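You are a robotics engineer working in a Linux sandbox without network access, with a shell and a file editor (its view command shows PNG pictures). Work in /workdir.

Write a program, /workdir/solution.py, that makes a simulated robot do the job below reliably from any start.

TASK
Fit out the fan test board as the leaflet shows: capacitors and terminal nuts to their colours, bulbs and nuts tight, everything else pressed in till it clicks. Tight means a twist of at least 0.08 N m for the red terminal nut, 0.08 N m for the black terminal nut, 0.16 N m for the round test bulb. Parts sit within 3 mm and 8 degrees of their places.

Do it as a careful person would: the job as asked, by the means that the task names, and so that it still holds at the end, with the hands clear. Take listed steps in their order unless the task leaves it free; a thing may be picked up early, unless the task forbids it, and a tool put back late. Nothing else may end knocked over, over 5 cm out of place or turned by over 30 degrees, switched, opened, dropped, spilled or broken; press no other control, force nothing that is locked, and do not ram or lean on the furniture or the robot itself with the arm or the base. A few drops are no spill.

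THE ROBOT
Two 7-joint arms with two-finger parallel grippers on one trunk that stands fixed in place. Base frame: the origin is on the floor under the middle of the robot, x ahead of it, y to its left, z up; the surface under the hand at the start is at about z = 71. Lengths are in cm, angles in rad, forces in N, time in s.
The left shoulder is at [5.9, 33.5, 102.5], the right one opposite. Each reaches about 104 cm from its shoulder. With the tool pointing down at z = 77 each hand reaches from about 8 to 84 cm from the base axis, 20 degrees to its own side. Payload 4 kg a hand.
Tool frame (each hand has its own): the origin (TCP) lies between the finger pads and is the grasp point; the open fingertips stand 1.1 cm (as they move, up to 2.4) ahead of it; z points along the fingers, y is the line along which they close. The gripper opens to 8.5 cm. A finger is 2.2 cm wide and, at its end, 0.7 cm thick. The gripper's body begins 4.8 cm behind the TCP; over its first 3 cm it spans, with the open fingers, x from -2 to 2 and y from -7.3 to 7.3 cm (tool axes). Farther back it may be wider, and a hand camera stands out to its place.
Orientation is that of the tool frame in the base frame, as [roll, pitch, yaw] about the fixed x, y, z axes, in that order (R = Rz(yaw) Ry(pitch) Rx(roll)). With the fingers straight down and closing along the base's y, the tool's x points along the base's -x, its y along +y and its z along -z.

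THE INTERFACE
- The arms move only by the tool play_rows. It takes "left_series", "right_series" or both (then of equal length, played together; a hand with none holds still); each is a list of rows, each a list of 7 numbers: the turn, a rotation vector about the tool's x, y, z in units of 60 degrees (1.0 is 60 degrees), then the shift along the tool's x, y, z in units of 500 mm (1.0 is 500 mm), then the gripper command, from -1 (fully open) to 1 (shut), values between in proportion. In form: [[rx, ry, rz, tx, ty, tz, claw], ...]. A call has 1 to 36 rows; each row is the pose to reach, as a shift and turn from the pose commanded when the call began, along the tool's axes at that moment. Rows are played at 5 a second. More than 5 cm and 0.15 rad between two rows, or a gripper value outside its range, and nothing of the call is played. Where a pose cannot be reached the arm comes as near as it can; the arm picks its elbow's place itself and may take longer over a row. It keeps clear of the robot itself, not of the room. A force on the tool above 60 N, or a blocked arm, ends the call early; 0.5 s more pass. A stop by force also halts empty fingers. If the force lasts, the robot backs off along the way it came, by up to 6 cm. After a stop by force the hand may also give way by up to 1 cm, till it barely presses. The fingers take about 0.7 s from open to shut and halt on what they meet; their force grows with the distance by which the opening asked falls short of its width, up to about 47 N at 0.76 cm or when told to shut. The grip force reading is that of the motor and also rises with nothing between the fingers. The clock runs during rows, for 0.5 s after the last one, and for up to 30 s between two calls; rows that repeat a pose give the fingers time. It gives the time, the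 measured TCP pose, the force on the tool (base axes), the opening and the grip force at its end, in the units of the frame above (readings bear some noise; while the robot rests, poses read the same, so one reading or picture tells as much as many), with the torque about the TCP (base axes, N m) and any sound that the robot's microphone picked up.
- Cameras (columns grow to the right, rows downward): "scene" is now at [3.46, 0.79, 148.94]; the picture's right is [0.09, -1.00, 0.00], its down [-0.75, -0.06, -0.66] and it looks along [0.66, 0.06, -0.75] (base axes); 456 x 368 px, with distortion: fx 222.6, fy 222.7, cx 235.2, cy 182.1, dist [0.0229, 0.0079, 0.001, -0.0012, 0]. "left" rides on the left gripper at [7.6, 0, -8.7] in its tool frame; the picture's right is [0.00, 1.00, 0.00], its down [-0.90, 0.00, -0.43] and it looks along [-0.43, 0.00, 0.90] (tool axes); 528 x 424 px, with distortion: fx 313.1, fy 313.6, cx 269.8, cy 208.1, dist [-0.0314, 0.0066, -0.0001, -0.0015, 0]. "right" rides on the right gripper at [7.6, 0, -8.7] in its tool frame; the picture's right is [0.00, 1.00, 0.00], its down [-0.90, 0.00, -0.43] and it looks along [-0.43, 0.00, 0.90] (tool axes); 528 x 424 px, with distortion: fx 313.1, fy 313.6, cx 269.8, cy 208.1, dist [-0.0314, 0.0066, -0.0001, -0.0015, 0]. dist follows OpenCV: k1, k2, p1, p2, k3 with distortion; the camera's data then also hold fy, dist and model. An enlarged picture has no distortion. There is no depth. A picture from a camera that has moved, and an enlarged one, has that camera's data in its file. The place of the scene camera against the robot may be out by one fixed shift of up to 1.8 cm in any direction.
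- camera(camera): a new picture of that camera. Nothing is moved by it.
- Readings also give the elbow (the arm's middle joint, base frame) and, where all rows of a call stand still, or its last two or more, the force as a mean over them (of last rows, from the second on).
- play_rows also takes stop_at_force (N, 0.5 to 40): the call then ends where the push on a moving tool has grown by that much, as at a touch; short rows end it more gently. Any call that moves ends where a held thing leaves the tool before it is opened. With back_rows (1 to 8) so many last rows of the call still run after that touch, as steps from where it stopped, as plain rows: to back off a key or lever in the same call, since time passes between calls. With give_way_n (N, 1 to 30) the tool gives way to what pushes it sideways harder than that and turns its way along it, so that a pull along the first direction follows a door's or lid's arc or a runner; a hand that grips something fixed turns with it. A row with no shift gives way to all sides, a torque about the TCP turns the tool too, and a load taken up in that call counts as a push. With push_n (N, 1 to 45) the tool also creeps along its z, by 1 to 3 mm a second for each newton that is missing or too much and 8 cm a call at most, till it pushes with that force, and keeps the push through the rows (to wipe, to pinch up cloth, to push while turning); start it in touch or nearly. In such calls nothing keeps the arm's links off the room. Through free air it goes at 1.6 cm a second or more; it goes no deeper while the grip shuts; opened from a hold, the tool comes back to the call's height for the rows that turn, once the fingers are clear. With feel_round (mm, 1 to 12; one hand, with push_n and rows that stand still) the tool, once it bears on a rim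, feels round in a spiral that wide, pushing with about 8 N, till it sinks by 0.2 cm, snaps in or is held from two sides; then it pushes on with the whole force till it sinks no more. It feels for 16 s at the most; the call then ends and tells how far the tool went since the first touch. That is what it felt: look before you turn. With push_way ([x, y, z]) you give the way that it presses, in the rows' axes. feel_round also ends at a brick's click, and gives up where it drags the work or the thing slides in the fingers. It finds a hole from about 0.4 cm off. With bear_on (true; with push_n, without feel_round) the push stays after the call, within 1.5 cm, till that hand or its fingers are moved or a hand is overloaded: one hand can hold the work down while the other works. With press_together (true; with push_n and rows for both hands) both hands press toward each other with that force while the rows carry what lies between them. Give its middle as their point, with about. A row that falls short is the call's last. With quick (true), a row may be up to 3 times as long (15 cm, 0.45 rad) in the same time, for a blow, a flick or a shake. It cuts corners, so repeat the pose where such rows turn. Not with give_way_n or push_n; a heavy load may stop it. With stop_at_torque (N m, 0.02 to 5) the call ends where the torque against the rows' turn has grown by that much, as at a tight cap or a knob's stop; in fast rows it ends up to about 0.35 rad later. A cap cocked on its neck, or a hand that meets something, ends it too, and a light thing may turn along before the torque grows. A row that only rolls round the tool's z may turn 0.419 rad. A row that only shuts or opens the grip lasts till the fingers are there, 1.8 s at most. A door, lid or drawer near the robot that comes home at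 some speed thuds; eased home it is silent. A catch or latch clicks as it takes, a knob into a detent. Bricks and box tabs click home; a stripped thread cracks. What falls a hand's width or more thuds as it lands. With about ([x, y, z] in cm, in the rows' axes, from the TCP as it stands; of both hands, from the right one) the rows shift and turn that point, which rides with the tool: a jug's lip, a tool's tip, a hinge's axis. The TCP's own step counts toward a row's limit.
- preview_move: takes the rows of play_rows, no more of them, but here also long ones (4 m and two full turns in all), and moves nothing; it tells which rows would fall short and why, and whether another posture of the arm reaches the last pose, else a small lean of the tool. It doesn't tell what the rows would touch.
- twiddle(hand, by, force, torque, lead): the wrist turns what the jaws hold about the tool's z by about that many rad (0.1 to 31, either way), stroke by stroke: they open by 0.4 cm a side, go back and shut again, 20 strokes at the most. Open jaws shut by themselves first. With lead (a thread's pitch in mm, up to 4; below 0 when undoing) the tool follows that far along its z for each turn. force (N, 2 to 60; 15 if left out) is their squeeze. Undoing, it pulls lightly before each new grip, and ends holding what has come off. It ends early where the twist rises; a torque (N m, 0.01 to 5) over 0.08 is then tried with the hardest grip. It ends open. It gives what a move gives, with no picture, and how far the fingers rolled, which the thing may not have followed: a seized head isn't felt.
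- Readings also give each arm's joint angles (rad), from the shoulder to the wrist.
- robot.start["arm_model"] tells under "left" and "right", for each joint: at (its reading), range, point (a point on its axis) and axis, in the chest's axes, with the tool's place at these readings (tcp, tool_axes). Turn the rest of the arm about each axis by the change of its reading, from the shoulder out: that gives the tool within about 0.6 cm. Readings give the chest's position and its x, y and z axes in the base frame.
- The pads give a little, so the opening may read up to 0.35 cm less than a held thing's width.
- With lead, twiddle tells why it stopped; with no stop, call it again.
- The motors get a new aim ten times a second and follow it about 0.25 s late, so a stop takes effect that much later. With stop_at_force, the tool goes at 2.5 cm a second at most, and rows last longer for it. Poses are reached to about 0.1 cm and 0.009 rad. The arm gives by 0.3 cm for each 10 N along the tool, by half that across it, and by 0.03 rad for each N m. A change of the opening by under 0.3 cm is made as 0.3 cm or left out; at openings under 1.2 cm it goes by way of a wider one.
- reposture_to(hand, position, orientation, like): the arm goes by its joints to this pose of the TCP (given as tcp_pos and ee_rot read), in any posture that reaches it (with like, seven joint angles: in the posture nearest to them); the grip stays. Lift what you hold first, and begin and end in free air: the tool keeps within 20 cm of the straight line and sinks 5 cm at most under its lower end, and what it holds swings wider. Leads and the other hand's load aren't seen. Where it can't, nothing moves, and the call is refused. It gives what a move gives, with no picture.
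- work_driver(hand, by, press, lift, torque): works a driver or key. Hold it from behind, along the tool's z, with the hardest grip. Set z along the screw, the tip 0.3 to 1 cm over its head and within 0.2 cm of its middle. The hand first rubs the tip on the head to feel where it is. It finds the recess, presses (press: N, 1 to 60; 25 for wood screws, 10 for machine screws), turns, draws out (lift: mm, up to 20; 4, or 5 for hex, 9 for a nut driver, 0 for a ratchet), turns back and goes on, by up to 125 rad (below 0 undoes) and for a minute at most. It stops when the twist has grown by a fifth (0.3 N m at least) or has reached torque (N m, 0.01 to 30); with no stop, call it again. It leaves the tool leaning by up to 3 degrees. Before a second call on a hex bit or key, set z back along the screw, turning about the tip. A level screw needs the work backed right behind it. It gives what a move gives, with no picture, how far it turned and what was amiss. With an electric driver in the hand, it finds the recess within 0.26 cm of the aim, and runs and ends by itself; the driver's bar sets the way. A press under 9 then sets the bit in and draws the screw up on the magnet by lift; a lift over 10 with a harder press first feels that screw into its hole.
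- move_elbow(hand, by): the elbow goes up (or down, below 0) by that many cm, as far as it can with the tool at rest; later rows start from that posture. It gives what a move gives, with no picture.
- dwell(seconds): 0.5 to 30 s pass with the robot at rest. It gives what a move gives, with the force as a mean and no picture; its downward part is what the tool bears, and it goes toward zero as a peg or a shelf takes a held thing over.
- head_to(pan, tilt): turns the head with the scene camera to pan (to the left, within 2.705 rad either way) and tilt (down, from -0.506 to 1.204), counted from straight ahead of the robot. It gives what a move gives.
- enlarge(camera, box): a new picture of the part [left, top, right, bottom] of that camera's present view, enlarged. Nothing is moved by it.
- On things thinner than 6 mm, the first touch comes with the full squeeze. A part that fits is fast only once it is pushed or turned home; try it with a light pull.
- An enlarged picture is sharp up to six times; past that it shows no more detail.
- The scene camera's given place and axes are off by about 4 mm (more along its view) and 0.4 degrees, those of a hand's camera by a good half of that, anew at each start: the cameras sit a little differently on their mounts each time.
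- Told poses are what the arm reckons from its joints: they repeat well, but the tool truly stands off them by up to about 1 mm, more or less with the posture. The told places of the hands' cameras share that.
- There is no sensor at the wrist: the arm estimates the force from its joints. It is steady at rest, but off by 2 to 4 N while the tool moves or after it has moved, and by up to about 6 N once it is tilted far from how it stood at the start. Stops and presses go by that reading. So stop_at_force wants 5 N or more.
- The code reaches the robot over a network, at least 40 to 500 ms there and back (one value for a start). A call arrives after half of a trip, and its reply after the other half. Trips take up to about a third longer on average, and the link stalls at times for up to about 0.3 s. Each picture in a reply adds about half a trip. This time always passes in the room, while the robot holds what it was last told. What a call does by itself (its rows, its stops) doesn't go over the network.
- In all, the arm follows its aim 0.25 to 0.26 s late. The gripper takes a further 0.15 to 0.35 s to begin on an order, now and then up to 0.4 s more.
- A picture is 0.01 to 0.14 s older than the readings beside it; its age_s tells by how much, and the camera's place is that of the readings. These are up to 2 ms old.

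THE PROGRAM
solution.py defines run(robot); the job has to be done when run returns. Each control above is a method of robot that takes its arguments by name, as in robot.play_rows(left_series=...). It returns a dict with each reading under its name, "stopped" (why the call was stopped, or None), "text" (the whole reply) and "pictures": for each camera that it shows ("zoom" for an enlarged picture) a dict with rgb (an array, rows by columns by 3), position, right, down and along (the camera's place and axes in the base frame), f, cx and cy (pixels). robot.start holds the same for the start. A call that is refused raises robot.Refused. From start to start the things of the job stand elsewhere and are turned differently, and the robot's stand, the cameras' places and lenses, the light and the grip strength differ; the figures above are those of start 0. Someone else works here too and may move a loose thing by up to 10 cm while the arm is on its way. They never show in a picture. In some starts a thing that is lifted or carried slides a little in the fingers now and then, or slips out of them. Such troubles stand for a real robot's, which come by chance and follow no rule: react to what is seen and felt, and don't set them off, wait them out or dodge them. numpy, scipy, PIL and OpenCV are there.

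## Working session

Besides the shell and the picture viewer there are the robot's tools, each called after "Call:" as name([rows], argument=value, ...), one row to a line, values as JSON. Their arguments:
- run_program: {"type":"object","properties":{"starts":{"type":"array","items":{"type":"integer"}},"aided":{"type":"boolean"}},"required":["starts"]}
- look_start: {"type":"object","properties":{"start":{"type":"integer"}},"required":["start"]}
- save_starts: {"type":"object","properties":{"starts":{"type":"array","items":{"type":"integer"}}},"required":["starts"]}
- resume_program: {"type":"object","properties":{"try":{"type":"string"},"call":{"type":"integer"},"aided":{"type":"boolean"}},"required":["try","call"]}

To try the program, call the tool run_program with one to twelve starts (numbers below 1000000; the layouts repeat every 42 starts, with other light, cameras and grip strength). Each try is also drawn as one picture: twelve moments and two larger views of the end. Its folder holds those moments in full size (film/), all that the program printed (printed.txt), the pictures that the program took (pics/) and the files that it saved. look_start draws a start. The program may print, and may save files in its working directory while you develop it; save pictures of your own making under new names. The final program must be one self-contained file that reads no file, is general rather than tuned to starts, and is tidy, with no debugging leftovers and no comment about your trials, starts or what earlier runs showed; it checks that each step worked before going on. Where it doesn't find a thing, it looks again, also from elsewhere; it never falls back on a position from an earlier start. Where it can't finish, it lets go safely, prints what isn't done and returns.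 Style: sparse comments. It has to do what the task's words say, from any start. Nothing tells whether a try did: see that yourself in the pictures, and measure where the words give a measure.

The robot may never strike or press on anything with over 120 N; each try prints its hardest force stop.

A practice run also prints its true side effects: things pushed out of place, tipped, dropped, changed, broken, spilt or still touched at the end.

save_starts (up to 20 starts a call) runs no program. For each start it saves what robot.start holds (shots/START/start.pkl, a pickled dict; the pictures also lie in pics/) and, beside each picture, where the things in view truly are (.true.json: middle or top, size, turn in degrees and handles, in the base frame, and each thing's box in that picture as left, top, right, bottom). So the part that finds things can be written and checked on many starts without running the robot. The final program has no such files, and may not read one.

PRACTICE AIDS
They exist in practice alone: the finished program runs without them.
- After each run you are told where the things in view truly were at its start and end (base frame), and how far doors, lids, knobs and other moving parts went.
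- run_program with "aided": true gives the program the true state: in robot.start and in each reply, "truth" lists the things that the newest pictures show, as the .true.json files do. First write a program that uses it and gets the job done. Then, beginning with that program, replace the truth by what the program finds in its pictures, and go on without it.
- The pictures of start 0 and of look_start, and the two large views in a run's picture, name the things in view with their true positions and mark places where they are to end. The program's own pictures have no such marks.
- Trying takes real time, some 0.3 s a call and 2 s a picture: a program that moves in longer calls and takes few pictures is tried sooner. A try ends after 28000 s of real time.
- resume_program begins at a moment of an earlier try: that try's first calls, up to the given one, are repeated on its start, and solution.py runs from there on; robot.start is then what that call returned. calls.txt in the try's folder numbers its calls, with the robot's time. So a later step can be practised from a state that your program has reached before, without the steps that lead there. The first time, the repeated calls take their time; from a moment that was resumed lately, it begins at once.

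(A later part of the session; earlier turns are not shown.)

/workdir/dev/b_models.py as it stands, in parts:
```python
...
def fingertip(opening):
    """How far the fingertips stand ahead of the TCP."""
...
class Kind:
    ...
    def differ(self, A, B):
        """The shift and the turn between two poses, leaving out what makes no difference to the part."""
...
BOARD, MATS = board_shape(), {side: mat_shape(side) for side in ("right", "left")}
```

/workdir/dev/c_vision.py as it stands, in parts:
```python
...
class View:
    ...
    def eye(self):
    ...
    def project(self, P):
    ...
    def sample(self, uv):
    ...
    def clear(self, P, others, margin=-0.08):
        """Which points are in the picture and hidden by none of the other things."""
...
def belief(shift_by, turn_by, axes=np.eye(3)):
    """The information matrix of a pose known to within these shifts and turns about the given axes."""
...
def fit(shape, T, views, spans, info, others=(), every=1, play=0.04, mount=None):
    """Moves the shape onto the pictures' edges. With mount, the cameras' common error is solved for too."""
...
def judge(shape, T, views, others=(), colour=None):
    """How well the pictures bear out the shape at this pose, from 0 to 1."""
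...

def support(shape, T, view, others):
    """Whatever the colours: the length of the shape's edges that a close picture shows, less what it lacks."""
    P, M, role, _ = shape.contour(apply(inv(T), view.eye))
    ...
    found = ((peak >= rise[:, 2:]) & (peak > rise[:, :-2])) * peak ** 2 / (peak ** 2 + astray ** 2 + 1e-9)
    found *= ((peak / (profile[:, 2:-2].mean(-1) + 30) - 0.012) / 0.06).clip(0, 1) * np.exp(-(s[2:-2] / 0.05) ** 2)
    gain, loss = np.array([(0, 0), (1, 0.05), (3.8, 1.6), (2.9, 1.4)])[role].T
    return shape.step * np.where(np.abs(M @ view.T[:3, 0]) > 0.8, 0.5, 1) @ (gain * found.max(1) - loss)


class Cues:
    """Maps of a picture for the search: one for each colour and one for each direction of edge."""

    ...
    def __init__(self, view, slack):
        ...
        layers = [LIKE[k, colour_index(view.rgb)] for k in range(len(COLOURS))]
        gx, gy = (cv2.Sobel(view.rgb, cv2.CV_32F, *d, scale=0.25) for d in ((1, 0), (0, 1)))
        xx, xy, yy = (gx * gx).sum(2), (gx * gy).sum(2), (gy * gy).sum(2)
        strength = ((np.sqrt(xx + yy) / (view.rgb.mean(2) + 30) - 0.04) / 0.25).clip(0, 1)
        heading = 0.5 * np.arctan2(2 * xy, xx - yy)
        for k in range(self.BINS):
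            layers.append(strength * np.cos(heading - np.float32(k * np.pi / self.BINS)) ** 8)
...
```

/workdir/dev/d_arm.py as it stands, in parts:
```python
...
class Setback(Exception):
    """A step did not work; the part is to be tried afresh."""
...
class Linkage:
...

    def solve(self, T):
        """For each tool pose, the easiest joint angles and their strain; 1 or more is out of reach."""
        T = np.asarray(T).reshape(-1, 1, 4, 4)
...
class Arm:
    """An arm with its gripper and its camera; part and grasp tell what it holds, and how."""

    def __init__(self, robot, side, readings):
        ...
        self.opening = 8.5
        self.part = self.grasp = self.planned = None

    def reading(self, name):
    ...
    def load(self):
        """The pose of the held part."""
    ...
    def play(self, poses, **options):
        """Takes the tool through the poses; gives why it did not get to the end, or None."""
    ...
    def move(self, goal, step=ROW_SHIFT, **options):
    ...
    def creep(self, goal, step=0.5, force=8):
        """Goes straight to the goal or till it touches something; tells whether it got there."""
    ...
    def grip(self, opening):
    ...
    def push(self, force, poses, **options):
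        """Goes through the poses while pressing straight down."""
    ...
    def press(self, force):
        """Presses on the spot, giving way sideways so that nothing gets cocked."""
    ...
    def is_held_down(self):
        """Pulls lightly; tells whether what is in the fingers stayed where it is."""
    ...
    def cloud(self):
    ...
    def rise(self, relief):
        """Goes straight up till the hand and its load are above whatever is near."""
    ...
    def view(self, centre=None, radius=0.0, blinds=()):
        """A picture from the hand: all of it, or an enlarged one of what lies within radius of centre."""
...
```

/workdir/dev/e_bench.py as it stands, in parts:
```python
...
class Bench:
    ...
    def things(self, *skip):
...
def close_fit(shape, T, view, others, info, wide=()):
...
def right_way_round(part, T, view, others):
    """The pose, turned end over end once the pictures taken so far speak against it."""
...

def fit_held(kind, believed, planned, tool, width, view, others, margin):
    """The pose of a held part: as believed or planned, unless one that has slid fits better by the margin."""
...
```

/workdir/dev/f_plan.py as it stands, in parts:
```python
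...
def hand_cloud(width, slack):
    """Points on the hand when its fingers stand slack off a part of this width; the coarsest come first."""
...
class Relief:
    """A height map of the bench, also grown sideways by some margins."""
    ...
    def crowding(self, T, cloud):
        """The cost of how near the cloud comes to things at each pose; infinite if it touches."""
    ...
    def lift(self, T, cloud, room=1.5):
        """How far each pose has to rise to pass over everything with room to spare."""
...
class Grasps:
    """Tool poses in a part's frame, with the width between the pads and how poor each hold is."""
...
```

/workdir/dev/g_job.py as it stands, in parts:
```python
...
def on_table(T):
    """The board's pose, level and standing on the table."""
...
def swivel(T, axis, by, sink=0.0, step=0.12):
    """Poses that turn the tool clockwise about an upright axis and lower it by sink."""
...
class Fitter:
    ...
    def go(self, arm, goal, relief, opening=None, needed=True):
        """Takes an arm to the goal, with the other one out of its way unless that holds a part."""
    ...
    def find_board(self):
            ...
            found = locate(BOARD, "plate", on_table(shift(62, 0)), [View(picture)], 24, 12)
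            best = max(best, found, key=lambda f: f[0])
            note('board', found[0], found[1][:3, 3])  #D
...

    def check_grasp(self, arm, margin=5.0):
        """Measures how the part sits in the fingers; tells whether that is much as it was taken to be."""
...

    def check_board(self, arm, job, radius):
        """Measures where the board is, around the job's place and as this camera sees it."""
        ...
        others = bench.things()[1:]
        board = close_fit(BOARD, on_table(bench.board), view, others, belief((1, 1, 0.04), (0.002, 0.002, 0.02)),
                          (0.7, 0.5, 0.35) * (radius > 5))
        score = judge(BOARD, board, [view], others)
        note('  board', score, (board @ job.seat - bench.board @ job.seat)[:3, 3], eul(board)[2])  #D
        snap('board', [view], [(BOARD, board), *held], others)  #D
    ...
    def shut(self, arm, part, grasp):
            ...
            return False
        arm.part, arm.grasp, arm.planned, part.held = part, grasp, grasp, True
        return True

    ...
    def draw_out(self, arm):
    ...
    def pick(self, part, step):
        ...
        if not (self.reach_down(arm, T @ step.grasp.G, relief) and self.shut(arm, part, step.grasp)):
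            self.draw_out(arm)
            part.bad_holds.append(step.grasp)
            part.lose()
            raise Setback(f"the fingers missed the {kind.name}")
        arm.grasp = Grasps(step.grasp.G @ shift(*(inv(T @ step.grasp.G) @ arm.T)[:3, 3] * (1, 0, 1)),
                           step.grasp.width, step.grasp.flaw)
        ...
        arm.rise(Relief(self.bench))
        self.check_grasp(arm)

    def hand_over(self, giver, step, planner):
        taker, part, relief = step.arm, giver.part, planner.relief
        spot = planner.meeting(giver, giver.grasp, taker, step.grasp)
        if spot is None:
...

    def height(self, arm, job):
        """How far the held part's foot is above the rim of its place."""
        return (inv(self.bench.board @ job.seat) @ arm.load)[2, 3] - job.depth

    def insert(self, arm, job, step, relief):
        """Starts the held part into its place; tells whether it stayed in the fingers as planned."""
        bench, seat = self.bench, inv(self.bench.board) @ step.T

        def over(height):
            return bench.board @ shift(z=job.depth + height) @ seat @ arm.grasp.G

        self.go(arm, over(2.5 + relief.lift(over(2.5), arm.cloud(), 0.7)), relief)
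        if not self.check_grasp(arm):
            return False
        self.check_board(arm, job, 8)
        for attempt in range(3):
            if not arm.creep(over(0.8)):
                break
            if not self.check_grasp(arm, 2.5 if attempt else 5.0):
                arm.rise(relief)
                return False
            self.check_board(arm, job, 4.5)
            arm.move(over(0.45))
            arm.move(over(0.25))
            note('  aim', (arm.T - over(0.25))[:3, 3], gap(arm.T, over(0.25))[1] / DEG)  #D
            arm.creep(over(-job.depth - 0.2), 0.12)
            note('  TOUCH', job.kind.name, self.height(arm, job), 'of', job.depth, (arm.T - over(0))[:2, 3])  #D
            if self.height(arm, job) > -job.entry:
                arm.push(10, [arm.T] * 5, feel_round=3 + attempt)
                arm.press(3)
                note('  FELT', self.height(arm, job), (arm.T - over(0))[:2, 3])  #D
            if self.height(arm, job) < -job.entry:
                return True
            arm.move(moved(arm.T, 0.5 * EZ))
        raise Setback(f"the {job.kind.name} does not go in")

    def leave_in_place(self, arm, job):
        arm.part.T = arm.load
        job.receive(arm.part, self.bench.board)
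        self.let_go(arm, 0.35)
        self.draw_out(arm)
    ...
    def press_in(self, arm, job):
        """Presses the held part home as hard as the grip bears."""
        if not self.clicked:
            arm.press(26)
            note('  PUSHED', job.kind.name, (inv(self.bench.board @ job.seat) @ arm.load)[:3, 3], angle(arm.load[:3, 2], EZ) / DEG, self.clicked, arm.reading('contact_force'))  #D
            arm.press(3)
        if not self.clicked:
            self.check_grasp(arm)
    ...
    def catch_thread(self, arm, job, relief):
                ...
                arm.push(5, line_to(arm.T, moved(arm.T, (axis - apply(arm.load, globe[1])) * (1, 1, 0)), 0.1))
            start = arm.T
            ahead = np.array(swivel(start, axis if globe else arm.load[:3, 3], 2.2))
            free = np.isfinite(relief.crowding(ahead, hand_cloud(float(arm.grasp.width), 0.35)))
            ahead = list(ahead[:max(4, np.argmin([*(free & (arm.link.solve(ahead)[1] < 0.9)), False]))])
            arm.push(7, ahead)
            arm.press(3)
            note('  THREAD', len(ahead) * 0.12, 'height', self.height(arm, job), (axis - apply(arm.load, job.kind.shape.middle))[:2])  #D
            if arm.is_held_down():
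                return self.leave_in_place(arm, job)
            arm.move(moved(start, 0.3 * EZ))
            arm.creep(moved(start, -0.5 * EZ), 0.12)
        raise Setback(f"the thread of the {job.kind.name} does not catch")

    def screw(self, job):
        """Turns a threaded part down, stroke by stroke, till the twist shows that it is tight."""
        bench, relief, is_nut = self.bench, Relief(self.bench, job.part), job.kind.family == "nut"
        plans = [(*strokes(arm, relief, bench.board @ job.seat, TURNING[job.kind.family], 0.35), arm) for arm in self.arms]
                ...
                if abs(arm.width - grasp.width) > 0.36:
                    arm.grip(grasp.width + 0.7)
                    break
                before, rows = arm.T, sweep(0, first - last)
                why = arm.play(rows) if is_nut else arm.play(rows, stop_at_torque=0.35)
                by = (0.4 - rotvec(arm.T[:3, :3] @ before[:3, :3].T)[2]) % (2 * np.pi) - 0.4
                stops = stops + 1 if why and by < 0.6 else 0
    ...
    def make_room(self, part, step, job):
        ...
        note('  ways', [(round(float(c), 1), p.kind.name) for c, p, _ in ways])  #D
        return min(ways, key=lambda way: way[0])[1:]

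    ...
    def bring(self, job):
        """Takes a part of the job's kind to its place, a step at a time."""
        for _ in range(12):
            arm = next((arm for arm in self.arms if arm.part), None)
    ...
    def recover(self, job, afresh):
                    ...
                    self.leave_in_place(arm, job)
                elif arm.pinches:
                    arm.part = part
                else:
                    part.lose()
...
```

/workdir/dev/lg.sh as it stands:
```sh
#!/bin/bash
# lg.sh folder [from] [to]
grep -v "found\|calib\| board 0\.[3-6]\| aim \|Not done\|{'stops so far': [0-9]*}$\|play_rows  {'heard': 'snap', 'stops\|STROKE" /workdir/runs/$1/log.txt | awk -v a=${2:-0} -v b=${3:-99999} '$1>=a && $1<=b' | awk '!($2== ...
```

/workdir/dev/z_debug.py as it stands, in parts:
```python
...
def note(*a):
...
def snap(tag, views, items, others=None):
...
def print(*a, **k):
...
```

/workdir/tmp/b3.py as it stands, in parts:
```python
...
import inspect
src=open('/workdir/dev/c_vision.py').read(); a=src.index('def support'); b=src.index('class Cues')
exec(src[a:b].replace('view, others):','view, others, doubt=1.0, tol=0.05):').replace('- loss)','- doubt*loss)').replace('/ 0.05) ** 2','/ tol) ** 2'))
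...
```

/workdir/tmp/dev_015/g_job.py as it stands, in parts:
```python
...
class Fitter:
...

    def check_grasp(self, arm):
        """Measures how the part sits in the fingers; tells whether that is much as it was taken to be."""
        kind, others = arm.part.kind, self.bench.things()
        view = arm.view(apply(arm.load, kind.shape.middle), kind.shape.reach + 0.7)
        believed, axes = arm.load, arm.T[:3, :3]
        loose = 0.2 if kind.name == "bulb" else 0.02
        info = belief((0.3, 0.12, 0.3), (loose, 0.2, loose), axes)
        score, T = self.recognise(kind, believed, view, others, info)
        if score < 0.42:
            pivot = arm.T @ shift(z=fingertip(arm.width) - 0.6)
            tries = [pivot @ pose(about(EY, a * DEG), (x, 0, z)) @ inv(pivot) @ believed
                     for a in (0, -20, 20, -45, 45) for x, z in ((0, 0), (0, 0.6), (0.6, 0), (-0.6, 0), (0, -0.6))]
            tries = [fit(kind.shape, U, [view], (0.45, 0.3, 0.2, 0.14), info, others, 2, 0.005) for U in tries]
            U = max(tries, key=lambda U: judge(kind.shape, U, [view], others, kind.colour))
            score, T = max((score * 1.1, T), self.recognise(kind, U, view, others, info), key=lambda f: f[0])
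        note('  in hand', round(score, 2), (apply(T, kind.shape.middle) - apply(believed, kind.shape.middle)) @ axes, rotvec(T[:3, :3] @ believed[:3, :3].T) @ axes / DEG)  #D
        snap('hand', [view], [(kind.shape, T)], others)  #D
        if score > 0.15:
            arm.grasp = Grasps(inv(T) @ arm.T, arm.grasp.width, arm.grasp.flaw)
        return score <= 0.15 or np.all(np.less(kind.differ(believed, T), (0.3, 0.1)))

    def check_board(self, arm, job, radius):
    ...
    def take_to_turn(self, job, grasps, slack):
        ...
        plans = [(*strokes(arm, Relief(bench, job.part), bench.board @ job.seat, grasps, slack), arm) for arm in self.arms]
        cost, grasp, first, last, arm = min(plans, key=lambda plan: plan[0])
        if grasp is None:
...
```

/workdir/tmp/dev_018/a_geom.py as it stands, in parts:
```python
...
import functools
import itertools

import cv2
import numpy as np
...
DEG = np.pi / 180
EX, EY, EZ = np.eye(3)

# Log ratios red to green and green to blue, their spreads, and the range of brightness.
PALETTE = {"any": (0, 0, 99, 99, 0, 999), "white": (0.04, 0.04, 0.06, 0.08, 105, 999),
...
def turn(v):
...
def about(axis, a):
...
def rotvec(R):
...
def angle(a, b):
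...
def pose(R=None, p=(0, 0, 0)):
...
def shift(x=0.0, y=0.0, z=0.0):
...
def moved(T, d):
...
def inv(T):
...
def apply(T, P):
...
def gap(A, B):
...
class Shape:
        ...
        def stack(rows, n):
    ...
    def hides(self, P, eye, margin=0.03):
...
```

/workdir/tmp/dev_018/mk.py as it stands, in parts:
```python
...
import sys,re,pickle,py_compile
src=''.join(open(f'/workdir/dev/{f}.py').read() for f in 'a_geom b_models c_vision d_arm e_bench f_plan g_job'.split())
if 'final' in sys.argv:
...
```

```bash
cd /workdir; awk '$1>2730 && $1<2765' runs/020_start11/mycalls.txt | cut -c1-420; W=170 dev/lg.sh 020_start11 2290 2800 | head -70; sed -n '/2751.5/p' runs/020_start11/calls.txt | cut -c1-900
```

```text
 2732.1 play_rows {'left_series': 1} p [63.89, 11.27, 84.68] F [-0.4, 0.8, 0.0] M [-0.17, 0.22, 0.17] w 4.25 19.8 q [0.117, 0.71, -0.159, 1.995, 0.532, -0.354, -0.19]  
 2733.2 play_rows {'left_series': 1} p [63.9, 11.18, 84.39] F [-0.4, -0.4, -0.4] M [0.05, 0.19, 0.06] w 4.25 20.0 q [0.145, 0.712, -0.134, 1.995, 0.504, -0.358, -0.182]  
 2736.2 play_rows {'left_series': 22, 'stop_at_force': 8} p [63.92, 11.13, 83.75] F [-2.1, 1.5, 2.3] M [-0.36, 0.26, -0.09] w 4.25 19.9 q [0.141, 0.73, -0.134, 1.993, 0.511, -0.372, -0.175] stopped in row 10 (left hand): the force on the tool changed by as much as was asked; the commanded pose now l 
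 2744.2 play_rows {'left_series': 5, 'push_n': 10, 'push_way': [-0.71, -0.0, 0.7], 'feel_round': 3} p [63.61, 10.38, 83.11] F [-0.2, -0.3, 1.3] M [-0.07, 0.45, 0.01] w 4.25 19.1 q [0.161, 0.747, -0.124, 2.004, 0.487, -0.412, -0.155] stopped in row 5 (left hand): it sank and bears again, or is held from two sides; the commanded pose is now th {'the left tool went since the first touch': [-0.31, -0.77, -0.64]}
 2746.7 play_rows {'left_series': 8, 'push_n': 3, 'push_way': [-0.72, -0.01, 0.69], 'give_way_n': 3} p [63.6, 10.36, 83.08] F [-0.6, -0.9, 3.2] M [-0.06, 0.42, 0.01] w 4.25 19.2 q [0.162, 0.749, -0.122, 2.005, 0.483, -0.415, -0.154]  
 2749.6 play_rows {'left_series': 10, 'push_n': 5, 'push_way': [-0.72, -0.01, 0.69]} p [63.61, 10.47, 83.13] F [-4.9, -7.7, 5.7] M [-0.3, 0.51, 0.07] w 4.25 19.2 q [0.126, 0.752, -0.152, 2.002, 0.52, -0.414, -0.164]  
 2751.5 play_rows {'left_series': 13, 'push_n': 7, 'push_way': [-0.73, -0.02, 0.69]} p [63.6, 13.72, 80.46] F [-4.2, 0.2, 2.4] M [-0.2, 0.24, -0.07] w 3.67 1.2 q [-0.454, 1.028, -0.817, 1.829, 1.243, 0.049, -0.26] stopped in row 5 (left hand): the force on the tool passed its limit at 118 N (the readings are from after the 
 2752.6 play_rows {'left_series': 1} p [63.75, 13.76, 80.49] F [-0.2, 0.8, 0.3] M [-0.08, 0.33, -0.14] w 3.95 0.3 q [-0.447, 1.021, -0.806, 1.827, 1.241, 0.044, -0.264]  
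 2753.7 play_rows {'left_series': 1} p [63.75, 13.76, 81.26] F [-0.8, 0.4, -1.5] M [-0.25, 0.1, -0.11] w 3.95 0.0 q [-0.468, 1.023, -0.848, 1.826, 1.234, 0.08, -0.251]  
 2756.9 play_rows {'left_series': 11} p [48.97, 13.55, 94.57] F [0.3, -1.2, 0.4] M [0.11, 0.14, 0.0] w 8.47 0.0 q [0.339, 0.284, -0.356, 2.094, 0.99, 0.522, -1.473]  
 2759.8 play_rows {'left_series': 6} p [56.01, 6.55, 95.98] F [1.3, -0.6, -0.8] M [-0.01, 0.39, 0.07] w 8.47 0.0 q [0.511, 0.653, -0.323, 1.326, 0.623, 1.229, -0.902]  
 2762.4 play_rows {'left_series': 5} p [61.11, 13.5, 96.7] F [0.6, 1.1, 0.2] M [-0.16, 0.09, -0.06] w 8.47 0.1 q [0.134, 0.696, -0.436, 1.176, 0.328, 1.25, -0.559]  
 2290.3 inspect [63.5 10.83 71. ] missing []
 2290.3 ways [(7.4, 'bulb'), (8.5, 'bulb')]
 2290.3 > pick left 7.4 w 2.6 ([72.9, 6.1, 74.4]), 'tilt', 14) 0.3
 2297.5 sees 0.43 [0.21 0.02]
 2306.2 SETBACK the fingers missed the bulb
 2317.8 inspect [71.41 7.61 71. ] missing []
 2317.8 ways [(inf, 'bulb'), (inf, 'bulb')]
 2317.8 > nudge left [73.78 9.88 75.01] [-1.11 -0.46 0. ]
 2345.9 inspect [70.43 7.23 71. ] missing []
 2345.9 ways [(inf, 'bulb'), (inf, 'bulb')]
 2345.9 > nudge left [71.74 12.21 74.55] [-0. -3.4 0. ]
 2378.8 inspect [71.74 4.06 71. ] missing []
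 2378.8 ways [(inf, 'bulb'), (inf, 'bulb')]
 2378.8 > nudge left [72.53 9.34 74.44] [-0.46 -1.11 0. ]
 2405.3 inspect [71.01 3.52 71. ] missing []
 2405.3 ways [(inf, 'bulb'), (inf, 'bulb')]
 2405.3 > nudge left [72.58 8.94 74.39] [-0.46 -1.11 0. ]
 2432.1 inspect [71.06 3.11 71. ] missing []
 2432.1 ways [(inf, 'bulb'), (inf, 'bulb')]
 2432.1 > nudge left [73.6 6.9 74.41] [-0.85 -0.85 0. ]
 2463.2 inspect [70.68 2.89 71. ] missing []
 2463.2 ways [(inf, 'bulb'), (inf, 'bulb')]
 2463.2 > nudge left [73.53 6.62 74.34] [-0.85 -0.85 0. ]
 2492.1 inspect [70.61 2.6 71. ] missing []
 2492.1 ways [(8.1, 'bulb'), (9.9, 'bulb')]
 2492.1 > pick left 8.1 w 2.6 ([72.9, 1.7, 74.1]), 'tilt', 14) 0.3
 2498.8 sees 0.48 [0.05 0.02]
 2511.3 in hand 0.39 [-3.1 0.9 3.8] [-0.33 0.01 0.16] [-0. 1.2 0.1] SLID
 2511.3 > hand over right 4.5 w 4.5 0.5
 2516.8 in hand 0.16 [ 2.4 -3.9 3.7] [-0. -0. -0.] [ 0. 0.2 -0. ] 
 2527.7 taker sees 0.16 [0.07 0.02 0.03]
 2542.7 in hand 0.35 [-13.1 -13.1 9.3] [ 0.17 -0.01 0.44] [-0. 0.3 -0. ] SLID
 2542.7 > insert right 2.1 w 4.5 ([63.5, 10.3, 83.2]), 'tilt', 15) 0.5
 2548.4 board 0.28 [0.11 0.1 0. ] -3.4
 2559.7 TOUCH bulb -0.48 of 2.15 [ 0.17 -0.06]
 2570.2 FELT -1.21 [0.35 0.24]
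 2579.1 THREAD 2.16 height -1.42 [ 0.3 -0.86]
 2580.8 PULL rose 0.04 [ 2.8 1.4 -4.2]
 2586.4 turn left -4.19 -9.42 1.03 0
 2597.8 board 0.25 [ 0.23 -0. -0. ] -3.5
 2606.6 SCREWED bulb 0.0 False
 2618.7 BAD WIDTH 3.88 4.5
 2621.9 SETBACK the bulb does not stand as it should
 2634.6 inspect [64.5 10.82 71.01] missing []
 2634.6 > pick left 3.6 w 4.5 ([56.4, 24.3, 74.4]), 'tilt', 37) 0.5
 2641.5 sees 0.31 [0.13 0.03]
 2651.3 in hand 0.16 [7.9 8.1 9.1] [-0.01 0.03 -0.03] [0.1 0.1 0.1] 
 2651.3 > insert left 2.2 w 4.5 ([64. , 11.2, 82.2]), 'tilt', 45) 0.5
 2667.3 TOUCH bulb -0.38 of 2.15 [ 0. -0.08]
 2673.9 ! left play_rows {'the left tool went since the first touch': [0.39, 0.97, -0.14]}
 2676.4 FELT -0.51 [0.39 0.94]
 2686.2 TOUCH bulb -0.28 of 2.15 [0.02 0. ]
 2694.1 ! left play_rows {'the left tool went since the first touch': [0.55, 0.93, -0.13]}
 2696.6 FELT -0.4 [0.48 0.77]
 2706.2 TOUCH bulb -0.4 of 2.15 [ 0.07 -0.11]
 2716.9 ! left play_rows {'the left tool went since the first touch': [0.46, 1.14, -0.08]}
 2719.4 FELT -0.45 [0.5 0.99]
 2720.7 SETBACK the bulb does not go in
 2723.0 > insert left 2.2 w 4.5 ([64. , 11.2, 82.1]), 'tilt', 46) 0.5
 2736.2 TOUCH bulb -0.42 of 2.15 [ 0.03 -0.09]
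 2746.7 FELT -1.08 [-0.29 -0.86]
 2751.5 ! left play_rows stopped in row 5 (left hand): the force on the tool passed its limit at 118 N (the readings are from after the 
 2751.5 SETBACK the bulb slipped
 2765.5 inspect [64.07 13.26 71. ] missing []
 2765.5 ways [(inf, 'bulb'), (inf, 'bulb')]
 2765.5 > nudge right [70.46 -2.35 74.91] [0. 1.2 0. ]
1189 2751.5 s play_rows
```

```bash
cd /workdir; cp -r dev /tmp/dev_v3; python3 - <<'E'
import re
p='/workdir/dev/c_vision.py'; s=open(p).read()
s=s.replace('''def support(shape, T, view, others):
    """Whatever the colours: the length of the shape's edges that a close picture shows, less what it lacks."""''','''def support(shape, T, view, others, doubt=1.0, leeway=0.05):
    """Whatever the colours: the length of the shape's edges that a close picture shows, less what it lacks."""''')
s=s.replace("np.exp(-(s[2:-2] / 0.05) ** 2)","np.exp(-(s[2:-2] / leeway) ** 2)").replace("@ (gain * found.max(1) - loss)","@ (gain * found.max(1) - doubt * loss)")
s=s.replace('''class Cues:
''','''def slopes(image):
    """Per pixel, the squared strength of the edge, and its direction as a vector at twice the angle."""
    gx, gy = (cv2.Sobel(image, cv2.CV_32F, *d, scale=0.25) for d in ((1, 0), (0, 1)))
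    xx, xy, yy = (gx * gx).sum(2), (gx * gy).sum(2), (gy * gy).sum(2)
    return xx + yy, np.dstack([xx - yy, 2 * xy])


def has_slid(shape, T, before, view):
    """Whether the edges of a held part, at T in the earlier picture, have shifted in the later one."""
    middle = apply(inv(before.T) @ T, shape.middle)
    plane = middle + np.stack(np.meshgrid(np.arange(-150, 150), np.arange(-195, 195), 0), -1)[:, :, 0] * shape.reach / 130
    fields = []
    for v in (before, view):
        strength, heading = slopes(cv2.GaussianBlur(np.log(v.sample(v.project(apply(v.T, plane))) + 20), (0, 0), 1.3))
        fields.append(heading / (strength[..., None] + 0.0016))
    P = apply(before.T, plane[1::3, 1::3].reshape(-1, 3) * (1 + 1.5 / middle[2]))
    on_part = shape.hides(apply(inv(T), 2 * P - before.eye), apply(inv(T), before.eye), -0.07) & before.clear(P, [], -0.15)
    pattern = fields[0] * np.kron(on_part.reshape(130, 100), np.ones((3, 3), np.float32))[..., None]
    match = cv2.matchTemplate(fields[1], pattern[45:-45, 4:-4], cv2.TM_CCORR) / ((pattern ** 2).sum() + 1e-6)
    GATE[:] = match[44:47, 3:6].max(), match.max()  #D
    return match[44:47, 3:6].max() < max(0.91 * match.max(), 0.2)


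GATE = []  #D


class Cues:
''')
s=s.replace('''        gx, gy = (cv2.Sobel(view.rgb, cv2.CV_32F, *d, scale=0.25) for d in ((1, 0), (0, 1)))
        xx, xy, yy = (gx * gx).sum(2), (gx * gy).sum(2), (gy * gy).sum(2)
        strength = ((np.sqrt(xx + yy) / (view.rgb.mean(2) + 30) - 0.04) / 0.25).clip(0, 1)
        heading = 0.5 * np.arctan2(2 * xy, xx - yy)
''','''        strength, heading = slopes(view.rgb)
        strength = ((np.sqrt(strength) / (view.rgb.mean(2) + 30) - 0.04) / 0.25).clip(0, 1)
        heading = 0.5 * np.arctan2(heading[..., 1], heading[..., 0])
''')
open(p,'w').write(s)
E
cat > tmp/g2.py <<'E'
exec(open('/workdir/dev/off.py').read())
out=sorted(pickle.load(open('/workdir/tmp/pairs.pkl','rb')),key=lambda o:o[0]); R=[]
for o in out:
    v0,it0,_=saved(o[4]); v1,it1,_=saved(o[5]); t0=time.time()
    r=has_slid(SH[o[3]],it0[0][1],v0,v1); R.append((GATE[0]/GATE[1],GATE[0],o[0],o[3],o[5][14:40],r))
print(time.time()-t0)
for r in sorted(R)[:34]: print(np.round(r[:3],2),*r[3:])
print('lowest stay')
for r in sorted([r for r in R if r[0]>0.91],key=lambda r:r[1])[:12]: print(np.round(r[:3],2),*r[3:])
E
python3 tmp/g2.py; cat runs/020_start*/log.txt | grep "  board " | awk '{print int($3*20)/20}' | sort -n | uniq -c
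```

```text
0.038919925689697266
[-0.17 -0.04 -0.16] rocker 020_start12/dbg/0259.9_033 True
[0.23 0.06 0.22] black nut 018_start9/dbg/0644.5_053_ True
[0.35 0.2  0.35] link 020_start6/dbg/1261.5_158_ True
[0.36 0.15 0.35] black nut 018_start9/dbg/0600.6_045_ True
[0.5  0.21 0.51] black nut 020_start10/dbg/1519.9_212 True
[0.55 0.2  0.53] red nut 018_start17/dbg/0534.0_054 True
[0.56 0.34 0.57] fuse 020_start6/dbg/0983.2_126_ True
[0.65 0.33 0.66] fuse 020_start2/dbg/1048.8_122_ True
[0.69 0.3  0.67] fuse 020_start6/dbg/1060.3_136_ True
[0.77 0.21 0.76] red nut 018_start17/dbg/0529.0_053 True
[0.8  0.73 0.79] fuse 020_start4/dbg/1048.7_141_ True
[0.81 0.5  0.82] link 020_start12/dbg/1355.0_176 True
[0.82 0.35 0.82] fuse 020_start2/dbg/1794.3_199_ True
[0.82 0.73 0.85] bulb 018_start15/dbg/0216.7_021 True
[0.83 0.73 0.83] fuse 020_start4/dbg/1109.3_145_ True
[0.84 0.66 0.83] bulb 020_start11/dbg/2179.3_202 True
[0.86 0.25 0.85] red nut 018_start17/dbg/0573.5_062 True
[0.87 0.28 0.87] white capacitor 020_start12/dbg/0660.8_087 True
[0.88 0.29 0.87] fuse 020_start6/dbg/1152.0_145_ True
[0.95 0.55 0.95] lens 020_start12/dbg/0590.9_078 False
[0.95 0.83 0.94] bulb 018_start15/dbg/0559.4_039 False
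[0.95 0.4  0.95] bulb 020_start6/dbg/1910.6_203_ False
[0.96 0.52 0.97] link 020_start6/dbg/1347.3_168_ False
[0.96 0.25 0.96] rocker 020_start12/dbg/0430.1_054 False
[0.96 0.64 0.97] lens 020_start2/dbg/0525.1_063_ False
[0.96 0.59 0.96] fuse 020_start8/dbg/1392.8_206_ False
[0.96 0.44 0.98] rocker 018_start0/dbg/0409.5_060_ False
[0.97 0.3  0.96] lens 020_start6/dbg/0567.0_074_ False
[0.97 0.29 0.97] green capacitor 020_start6/dbg/0888.3_115_ False
[0.98 0.72 0.98] rocker 018_start0/dbg/0442.7_065_ False
[0.98 0.72 0.98] knob 020_start10/dbg/0494.4_072 False
[0.98 0.57 0.98] bulb 020_start6/dbg/1767.5_191_ False
[0.99 0.42 0.99] lens 020_start0/dbg/0438.6_066_ False
[0.99 0.39 0.99] lens 020_start11/dbg/0603.5_074 False
lowest stay
[1.   0.19 1.  ] bulb 020_start11/dbg/2656.9_258 True
[1.   0.22 1.  ] green capacitor 020_start2/dbg/0886.9_099_ False
[1.   0.23 1.  ] bulb 020_start0/dbg/1683.8_182_ False
[1.   0.24 1.  ] bulb 018_start15/dbg/0499.9_035 False
[0.96 0.25 0.96] rocker 020_start12/dbg/0430.1_054 False
[1.   0.25 1.  ] bulb 020_start11/dbg/1890.2_187 False
[1.   0.27 1.  ] bulb 020_start8/dbg/2092.6_261_ False
[1.   0.28 1.  ] black nut 020_start4/dbg/1894.5_232_ False
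[0.97 0.29 0.97] green capacitor 020_start6/dbg/0888.3_115_ False
[1.   0.29 1.  ] white capacitor 020_start6/dbg/0637.2_083_ False
[1.   0.29 1.  ] bulb 020_start11/dbg/2516.8_243 False
[1.  0.3 1. ] black nut 020_start4/dbg/2002.8_244_ False
      2 0.15
      8 0.2
      9 0.25
      9 0.3
     11 0.35
     18 0.4
     46 0.45
     50 0.5
     90 0.55
     80 0.6
     81 0.65
     42 0.7
     12 0.75
      1 0.8
```

```bash
cd /workdir; grep "  board " runs/020_start*/log.txt | awk '$4<0.36' | cut -c6-100; grep -h "TOUCH\|FELT" runs/020_start*/log.txt | grep -A1 "TOUCH.*nut" | grep -v "^--" | cut -c1-70 | head -40; grep -h "THREAD" runs/020_start*/log.txt | awk '{print $5}' | sort -n | tr '\n' ' '; grep -h STROKE runs/020_start{0,2,8,10,12}/log.txt | sed 's/[][]/ /g' | awk '{f=sqrt($10*$10+$11*$11); print int(f), int($12)}' | sort -n | uniq -c | tail -20;  grep -h STROKE runs/020_start{0,2,8,10,12}/log.txt | sed 's/[][]/ /g' | awk '{print int($12)}' | sort -n | uniq -c
```

```text
020_start0/log.txt:  188.5   board 0.19 [-0.04 -0.   -0.01] -0.1
020_start0/log.txt:  261.6   board 0.23 [-0.02 -0.03 -0.02] -0.2
020_start0/log.txt:  320.9   board 0.29 [ 0.08 -0.03 -0.  ] -0.2
020_start0/log.txt:  356.6   board 0.34 [ 0.02 -0.09 -0.01] -0.0
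020_start10/log.txt:  227.6   board 0.34 [ 0.04  0.04 -0.  ] 0.1
020_start10/log.txt:  324.0   board 0.29 [-0.01 -0.02 -0.01] 0.1
020_start10/log.txt:  442.9   board 0.33 [-0.01 -0.11  0.  ] -0.1
020_start11/log.txt:  189.8   board 0.27 [-0.03  0.12 -0.01] 0.0
020_start11/log.txt:  283.2   board 0.2 [-0.01  0.03 -0.02] -0.1
020_start11/log.txt:  361.2   board 0.22 [-0.03  0.02 -0.03] -0.1
020_start11/log.txt:  452.3   board 0.31 [ 0.    0.02 -0.  ] -0.1
020_start11/log.txt:  527.5   board 0.34 [ 0.05 -0.02  0.05] 0.0
020_start11/log.txt: 2182.6   board 0.28 [-0.02 -0.   -0.  ] -0.6
020_start11/log.txt: 2266.9   board 0.23 [ 0.6  -0.22 -0.  ] -3.7
020_start11/log.txt: 2548.4   board 0.28 [0.11 0.1  0.  ] -3.4
020_start11/log.txt: 2551.8   board 0.35 [ 0.02 -0.07  0.  ] -3.5
020_start11/log.txt: 2597.8   board 0.25 [ 0.23 -0.   -0.  ] -3.5
020_start12/log.txt:  300.3   board 0.22 [0.   0.05 0.01] 0.0
020_start12/log.txt:  376.9   board 0.19 [ 0.08  0.01 -0.01] 0.0
020_start12/log.txt:  470.9   board 0.26 [ 0.01 -0.    0.01] -0.1
020_start12/log.txt: 1357.6   board 0.35 [-0.05  0.04 -0.01] -0.2
020_start2/log.txt:  290.8   board 0.32 [0.03 0.02 0.02] 0.1
020_start2/log.txt:  425.6   board 0.29 [ 0.    0.   -0.01] 0.1
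020_start4/log.txt:  167.0   board 0.31 [-0.03 -0.08  0.  ] 0.1
020_start4/log.txt:  245.4   board 0.33 [-0.02  0.03 -0.01] 0.0
020_start4/log.txt:  323.7   board 0.25 [-0.06 -0.07  0.01] -0.1
020_start4/log.txt:  431.8   board 0.32 [-0.01 -0.02 -0.01] 0.1
020_start4/log.txt:  473.0   board 0.35 [ 0.04  0.02 -0.  ] -0.0
020_start6/log.txt:  241.6   board 0.22 [-0.02  0.01  0.  ] 0.0
020_start6/log.txt:  326.3   board 0.22 [-0.03 -0.03  0.01] 0.0
020_start8/log.txt:  228.7   board 0.2 [-0.01 -0.03 -0.03] -0.1
020_start8/log.txt:  388.5   board 0.35 [ 0.08 -0.04 -0.  ] -0.0
 1090.2   TOUCH red nut -0.55 of 1.25 [-0.08  0.03]
 1258.4   TOUCH black nut -0.54 of 1.25 [-0.02  0.  ]
 1471.3   TOUCH bulb -1.25 of 2.15 [ 0.01 -0.06]
 1354.9   TOUCH red nut -0.55 of 1.25 [ 0.   -0.03]
 1527.1   TOUCH black nut -0.57 of 1.25 [-0.01  0.02]
 1698.5   TOUCH bulb -1.23 of 2.15 [0.02 0.  ]
 1459.9   TOUCH red nut -0.53 of 1.25 [-0.02  0.01]
 1666.3   TOUCH black nut -0.55 of 1.25 [-0.06  0.01]
 1906.0   TOUCH bulb -0.68 of 2.15 [ 0.01 -0.22]
 1477.9   TOUCH red nut -0.54 of 1.25 [-0.03  0.04]
 1663.4   TOUCH black nut -0.53 of 1.25 [0.05 0.01]
 1860.0   TOUCH bulb -0.62 of 2.15 [-0.05  0.  ]
 2015.8   TOUCH red nut -0.57 of 1.25 [-0.01 -0.02]
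 2211.2   TOUCH black nut -0.55 of 1.25 [0.01 0.02]
 2453.0   TOUCH bulb -1.21 of 2.15 [0.01 0.06]
 1516.6   TOUCH red nut -0.55 of 1.25 [0.07 0.01]
 4075.2   TOUCH bulb -0.67 of 2.15 [-0.02 -0.02]
 1419.5   TOUCH red nut -0.53 of 1.25 [-0.02  0.01]
 1596.5   TOUCH black nut -0.54 of 1.25 [0.03 0.  ]
 1776.1   TOUCH bulb -0.42 of 2.15 [ 0.05 -0.01]
 1627.4   TOUCH red nut -0.58 of 1.25 [ 0.03 -0.01]
 1791.9   TOUCH black nut -0.58 of 1.25 [-0.04  0.03]
 1957.0   TOUCH bulb -1.22 of 2.15 [0.04 0.01]
-3.42 -3.1 -3.08 -2.94 -2.82 -1.44 -1.42 -1.42 -1.42 -1.41 -1.39 -1.39 -1.37 -1.37 -1.35 -1.35 -1.35 -1.34 -1.32 -1.28 -0.63 -0.61 -0.61 -0.61 -0.61 -0.6 -0.59 -0.59 -0.59 -0.58 -0.58 -0.57 -0.56 -0.56 -0.55       7 4 1
      6 4 2
      3 4 3
      1 4 4
      2 5 0
      6 5 1
      2 5 2
      6 5 3
      1 5 4
      1 5 5
      2 6 0
      1 6 1
      3 6 2
      1 6 3
      1 6 4
      2 7 1
      1 7 3
      1 8 4
      1 8 5
      1 10 0
      1 -3
      4 -2
     16 -1
     48 0
     44 1
     36 2
     31 3
      8 4
      3 5
```

```bash
cd /workdir; grep -n "def has_slid" dev/c_vision.py; python3 - <<'E'
p='/workdir/dev/e_bench.py'; s=open(p).read()
a=s.index('def fit_held(')
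s=s[:a]+'''def fit_held(kind, expected, tool, width, view, others, margin, stiffness):
    """The pose of a held part: as expected, unless one that has slid fits better by the margin.

    The first expected pose is the likeliest. Stiffness is what a turn in the fingers costs for each rad."""
    shape, axes, by_globe = kind.shape, tool[:3, :3], kind.name == "bulb" and width > 3.6
    tight = belief((0.1, 0.06, 0.15), (0.015, 0.025, 0.015), axes)
    loose = belief((0.4, 0.06, 0.4), (0.015, 0.01 if by_globe else 0.25, 0.015), axes)
    pivot = tool @ shift(z=fingertip(width) - 0.6)

    def rank(T):
        return support(shape, T, view, others) - stiffness * min(kind.differ(T, U)[1] for U in expected)

    stayed = [close_fit(shape, T, view, others, tight) for T in expected]
    best = stayed[np.argmax([rank(T) - 1.5 * k for k, T in enumerate(stayed)])]
    RATIO[:] = [rank(T) for T in stayed]  #D
    if margin:
        shifts = [(0, 0, 0), *(0.6 * about(EY, np.arange(0, 360, 45 if by_globe else 90) * DEG)[:, 0])]
        tries = [pivot @ pose(about(EY, a * DEG), d) @ inv(pivot) @ expected[0]
                 for a in ((0,) if by_globe else (0, -16, 16, -35, 35)) for d in shifts]
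        tries = sorted((fit(shape, T, [view], (0.45, 0.3, 0.2), loose, others, 2, 0.005) for T in tries), key=rank)
        slid = max((close_fit(shape, T, view, others, loose) for T in tries[-7:]), key=rank)
        RATIO.append(rank(slid))  #D
        best = slid if rank(slid) > rank(best) + np.clip(rank(best) + 1.5, 0.5, margin) else best
    return point_bulb(shape, best, axes[:, 1], view, others) if by_globe else best


def point_bulb(shape, T, closing, view, others):
    """Swings a bulb about its globe to where the picture shows its base, unless the globe hides that."""
    globe, across = apply(T, shape.globe[1]), np.cross(closing, T[:3, 2])
    if angle(view.eye - globe, T[:3, 2]) < 46 * DEG:
        return T
    swings = [(a, 0) for a in np.arange(-39, 40, 1.5)] + list(itertools.product(range(-39, 40, 3), (-12, -8, -4, 4, 8, 12)))
    tries = [pose(turn((a * closing + b * across) * DEG), globe) @ moved(T, -globe) for a, b in swings]
    return tries[np.argmax([support(shape, U, view, others, 0.25, 0.08) for U in tries] - np.abs(swings) @ (0.08, 0.12))]


RATIO = []  #D
'''
open(p,'w').write(s)

p='/workdir/dev/d_arm.py'; s=open(p).read()
s=s.replace('''    """An arm with its gripper and its camera; part and grasp tell what it holds, and how."""
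''','''    """An arm with its gripper and its camera. Part and grasp tell what it holds, and how; sight is the picture
    that the grasp was measured in, and doubt what has happened since."""
''')
s=s.replace('''        self.part = self.grasp = self.planned = None
''','''        self.part = self.grasp = self.planned = self.sight = self.doubt = None
''')
s=s.replace('''    def solve(self, T):
''','''    def is_steady(self, T):
        """For each tool pose, whether the wrist keeps clear of where it would flip round."""
        q, strain = self.solve(T)
        return (strain < 0.85) & (q[:, 5] * self.signs[5] > 0.5)

    def solve(self, T):
''')
open(p,'w').write(s)

p='/workdir/dev/g_job.py'; s=open(p).read()
a=s.index('    def check_grasp('); b=s.index('    def check_board(')
s=s[:a]+'''    def check_grasp(self, arm):
        """Measures how the part sits in the fingers; tells whether that is much as it was taken to be."""
        part, kind, others, believed = arm.part, arm.part.kind, self.bench.things(), arm.load
        view = arm.view(apply(believed, kind.shape.middle), kind.shape.reach + 0.7)
        margin, stiffness = {None: (0, 20), "new": (6, 20), "touched": (0, 6), "failed": (2.5, 4)}[arm.doubt]
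        expected = [believed, arm.T @ inv(arm.planned.G)]
        if arm.doubt != "new":
            expected[0] = view.T @ inv(arm.sight[0].T) @ arm.sight[1]
            margin = 0.5 if has_slid(kind.shape, *arm.sight, view) else margin
        found = fit_held(kind, expected[:1 + (arm.doubt == "failed")], arm.T, arm.width, view, others, margin, stiffness)
        T = right_way_round(part, found, view, others)
        note('  in hand', judge(kind.shape, T, [view], others, kind.colour), arm.doubt, margin, np.round(GATE, 2) if arm.doubt != 'new' else '', np.round(RATIO, 1), (apply(T, kind.shape.middle) - apply(believed, kind.shape.middle)) @ arm.T[:3, :3], (rotvec(T[:3, :3] @ believed[:3, :3].T) @ arm.T[:3, :3] / DEG).round(1), 'SLID' * int(margin == 0.5 or np.any(np.greater(kind.differ(believed, T), (0.17, 0.06)))))  #D
        snap('hand', [view], [(kind.shape, T)], others)  #D
        arm.grasp, arm.doubt = Grasps(inv(T) @ arm.T, arm.grasp.width, arm.grasp.flaw), None
        if margin or T is not found:
            arm.sight = view, T
        if T is not found:
            arm.planned = arm.grasp
        return np.all(np.less(kind.differ(believed, T), (0.3, 0.1)))

'''+s[b:]
s=s.replace('''        arm.part, arm.grasp, arm.planned, part.held = part, grasp, grasp, True
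''','''        arm.part, arm.grasp, arm.planned, arm.doubt, part.held = part, grasp, grasp, "new", True
''')
s=s.replace('''        self.draw_out(arm)
        arm.rise(Relief(self.bench))
        self.check_grasp(arm)

''','''        self.check_grasp(arm)
        self.draw_out(arm)
        arm.rise(Relief(self.bench))

''')
open(p,'w').write(s)
p='/workdir/dev/c_vision.py'; s=open(p).read()
s=s.replace("def has_slid(shape, T, before, view):","def has_slid(shape, before, T, view):")
open(p,'w').write(s)
E
sed -i 's/has_slid(SH\[o\[3\]\],it0\[0\]\[1\],v0,v1)/has_slid(SH[o[3]],v0,it0[0][1],v1)/' tmp/g2.py
```

```text
229:def has_slid(shape, T, before, view):
```

```bash
cd /workdir; python3 - <<'E'
p='/workdir/dev/g_job.py'; s=open(p).read()
def rep(a,b,n=1):
    global s
    assert s.count(a)==n,(s.count(a),a)
    s=s.replace(a,b)
rep('''        board = close_fit(BOARD, on_table(bench.board), view, others, belief((1, 1, 0.04), (0.002, 0.002, 0.02)),
                          (0.7, 0.5, 0.35) * (radius > 5))
        score = judge(BOARD, board, [view], others)
''','''        score, board = 0.0, bench.board
        for turned in (0, -4, 4, -9, 9) if radius > 5 else (0,):
            T = on_table(bench.board @ job.seat @ pose(about(EZ, turned * DEG)) @ inv(job.seat))
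            T = close_fit(BOARD, T, view, others, belief((1, 1, 0.04), (0.002, 0.002, 0.02)), (0.7, 0.5, 0.35) * (radius > 5))
            score, board = max((score, board), (judge(BOARD, T, [view], others) - 0.08 * bool(turned), T), key=first_of)
            if score > 0.4:
                break
''')
a=s.index('    def height('); b=s.index('    def leave_in_place(')
s=s[:a]+'''    def height(self, arm, job):
        """How far the held part's foot is above the rim of its place."""
        return (inv(self.bench.board @ job.seat) @ arm.load)[2, 3] - job.depth

    def has_entered(self, arm, job):
        """Whether the held part stands in its place, neither on the rim nor deeper than it could be."""
        T = inv(self.bench.board @ job.seat) @ arm.load
        return ((0.35 if job.pitch else -0.3) < T[2, 3] < job.depth - job.entry
                and np.hypot(*T[:2, 3]) < 0.75 and angle(T[:3, 2], EZ) < 15 * DEG)

    def insert(self, arm, job, step, relief):
        """Starts the held part into its place; tells whether it stayed in the fingers as planned."""
        bench, seat = self.bench, inv(self.bench.board) @ step.T

        def over(height):
            return bench.board @ shift(z=job.depth + height) @ seat @ arm.grasp.G

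        self.go(arm, over(2.5 + relief.lift(over(2.5), arm.cloud(), 0.7)), relief)
        if not self.check_grasp(arm):
            return False
        self.check_board(arm, job, 8)
        for attempt in range(3):
            if not arm.creep(over(0.8)):
                break
            if not self.check_grasp(arm):
                arm.rise(relief)
                return False
            self.check_board(arm, job, 4.5)
            arm.move(over(0.45))
            arm.move(over(0.25))
            note('  aim', (arm.T - over(0.25))[:3, 3], gap(arm.T, over(0.25))[1] / DEG)  #D
            arm.creep(over(-job.depth - 0.2), 0.12)
            note('  TOUCH', job.kind.name, self.height(arm, job), 'of', job.depth, (arm.T - over(0))[:2, 3])  #D
            if self.height(arm, job) > -job.entry and not self.clicked:
                arm.push(10, [arm.T] * 5, feel_round=3 + attempt)
                arm.press(3)
                note('  FELT', self.height(arm, job), (arm.T - over(0))[:2, 3])  #D
                if self.has_entered(arm, job) and not self.clicked:
                    arm.doubt = "touched"
                    self.check_grasp(arm)
            if self.clicked and not job.pitch or self.has_entered(arm, job):
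                return True
            arm.doubt = "failed"
            arm.move(moved(arm.T, EZ * max(0.5, 0.3 - self.height(arm, job))), 0.5)
        raise Setback(f"the {job.kind.name} does not go in")

'''+s[b:]
rep('''        if not self.clicked:
            self.check_grasp(arm)
            if self.height(arm, job) > -job.entry or angle(arm.load[:3, 2], EZ) > 10 * DEG:
''','''        if not self.clicked:
            arm.doubt = "touched"
            self.check_grasp(arm)
            if not self.has_entered(arm, job):
''')
a=s.index('            start = arm.T\n            ahead'); b=s.index('    def screw(')
s=s[:a]+'''            start = arm.T
            ahead = np.array(swivel(start, axis if globe else arm.load[:3, 3], 2.2))
            free = np.isfinite(relief.crowding(ahead, hand_cloud(float(arm.grasp.width), 0.35))) | (np.arange(len(ahead)) < 4)
            arm.push(7, [start, *ahead[:np.argmin([*(free & arm.link.is_steady(ahead)), False])]])
            arm.press(3)
            note('  THREAD', gap(start, arm.T)[1], 'height', self.height(arm, job), (axis - apply(arm.load, job.kind.shape.middle))[:2])  #D
            if self.height(arm, job) < 0.3 - job.depth:
                break
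            if arm.is_held_down():
                return self.leave_in_place(arm, job)
            arm.play(swivel(arm.T, axis if globe else arm.load[:3, 3], -gap(start, arm.T)[1]))
            arm.move(moved(start, 0.3 * EZ))
            arm.creep(moved(start, -0.5 * EZ), 0.12)
        raise Setback(f"the thread of the {job.kind.name} does not catch")

'''+s[b:]
rep('''                arm.grip(grasp.width + 0.7)
            job.turned += max(by, 0.3)
            if job.done:
                break
''','''                is_jammed = np.linalg.norm(arm.reading("contact_force")) > 16
                arm.grip(grasp.width + 0.7)
                if is_jammed and not job.done:
                    break
            job.turned += max(by, 0.3)
            if job.done:
                break
''')
rep('''                elif arm.pinches:
                    arm.part = part
''','''                elif arm.pinches:
                    arm.part, arm.doubt = part, "failed" if arm.doubt != "new" else "new"
''')
rep("for _ in range(12):","for _ in range(16):")
rep("best = max(best, found, key=lambda f: f[0])","best = max(best, found, key=first_of)")
rep("return min(ways, key=lambda way: way[0])[1:]","return min(ways, key=first_of)[1:]")
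open(p,'w').write(s)

p='/workdir/dev/a_geom.py'; s=open(p).read()
rep("import itertools\n","import itertools\nimport operator\n")
rep("EX, EY, EZ = np.eye(3)\n","EX, EY, EZ = np.eye(3)\nfirst_of = operator.itemgetter(0)\n")
open(p,'w').write(s)
import re
for f in 'c_vision e_bench f_plan'.split():
    p=f'/workdir/dev/{f}.py'; s=open(p).read()
    s=s.replace('key=lambda f: f[0]','key=first_of').replace('key=lambda plan: plan[0])','key=first_of)')
    open(p,'w').write(s)
E
grep -n "first_of" dev/*.py | wc -l; grep -n "doubt" dev/g_job.py | cut -c1-140
```

```text
7
143:        margin, stiffness = {None: (0, 20), "new": (6, 20), "touched": (0, 6), "failed": (2.5, 4)}[arm.doubt]
145:        if arm.doubt != "new":
148:        found = fit_held(kind, expected[:1 + (arm.doubt == "failed")], arm.T, arm.width, view, others, margin, stiffness)
150:        note('  in hand', judge(kind.shape, T, [view], others, kind.colour), arm.doubt, margin, np.round(GATE, 2) if arm.doubt != 'new' 
152:        arm.grasp, arm.doubt = Grasps(inv(T) @ arm.T, arm.grasp.width, arm.grasp.flaw), None
198:        arm.part, arm.grasp, arm.planned, arm.doubt, part.held = part, grasp, grasp, "new", True
346:                    arm.doubt = "touched"
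350:            arm.doubt = "failed"
373:            arm.doubt = "touched"
582:                    arm.part, arm.doubt = part, "failed" if arm.doubt != "new" else "new"
```

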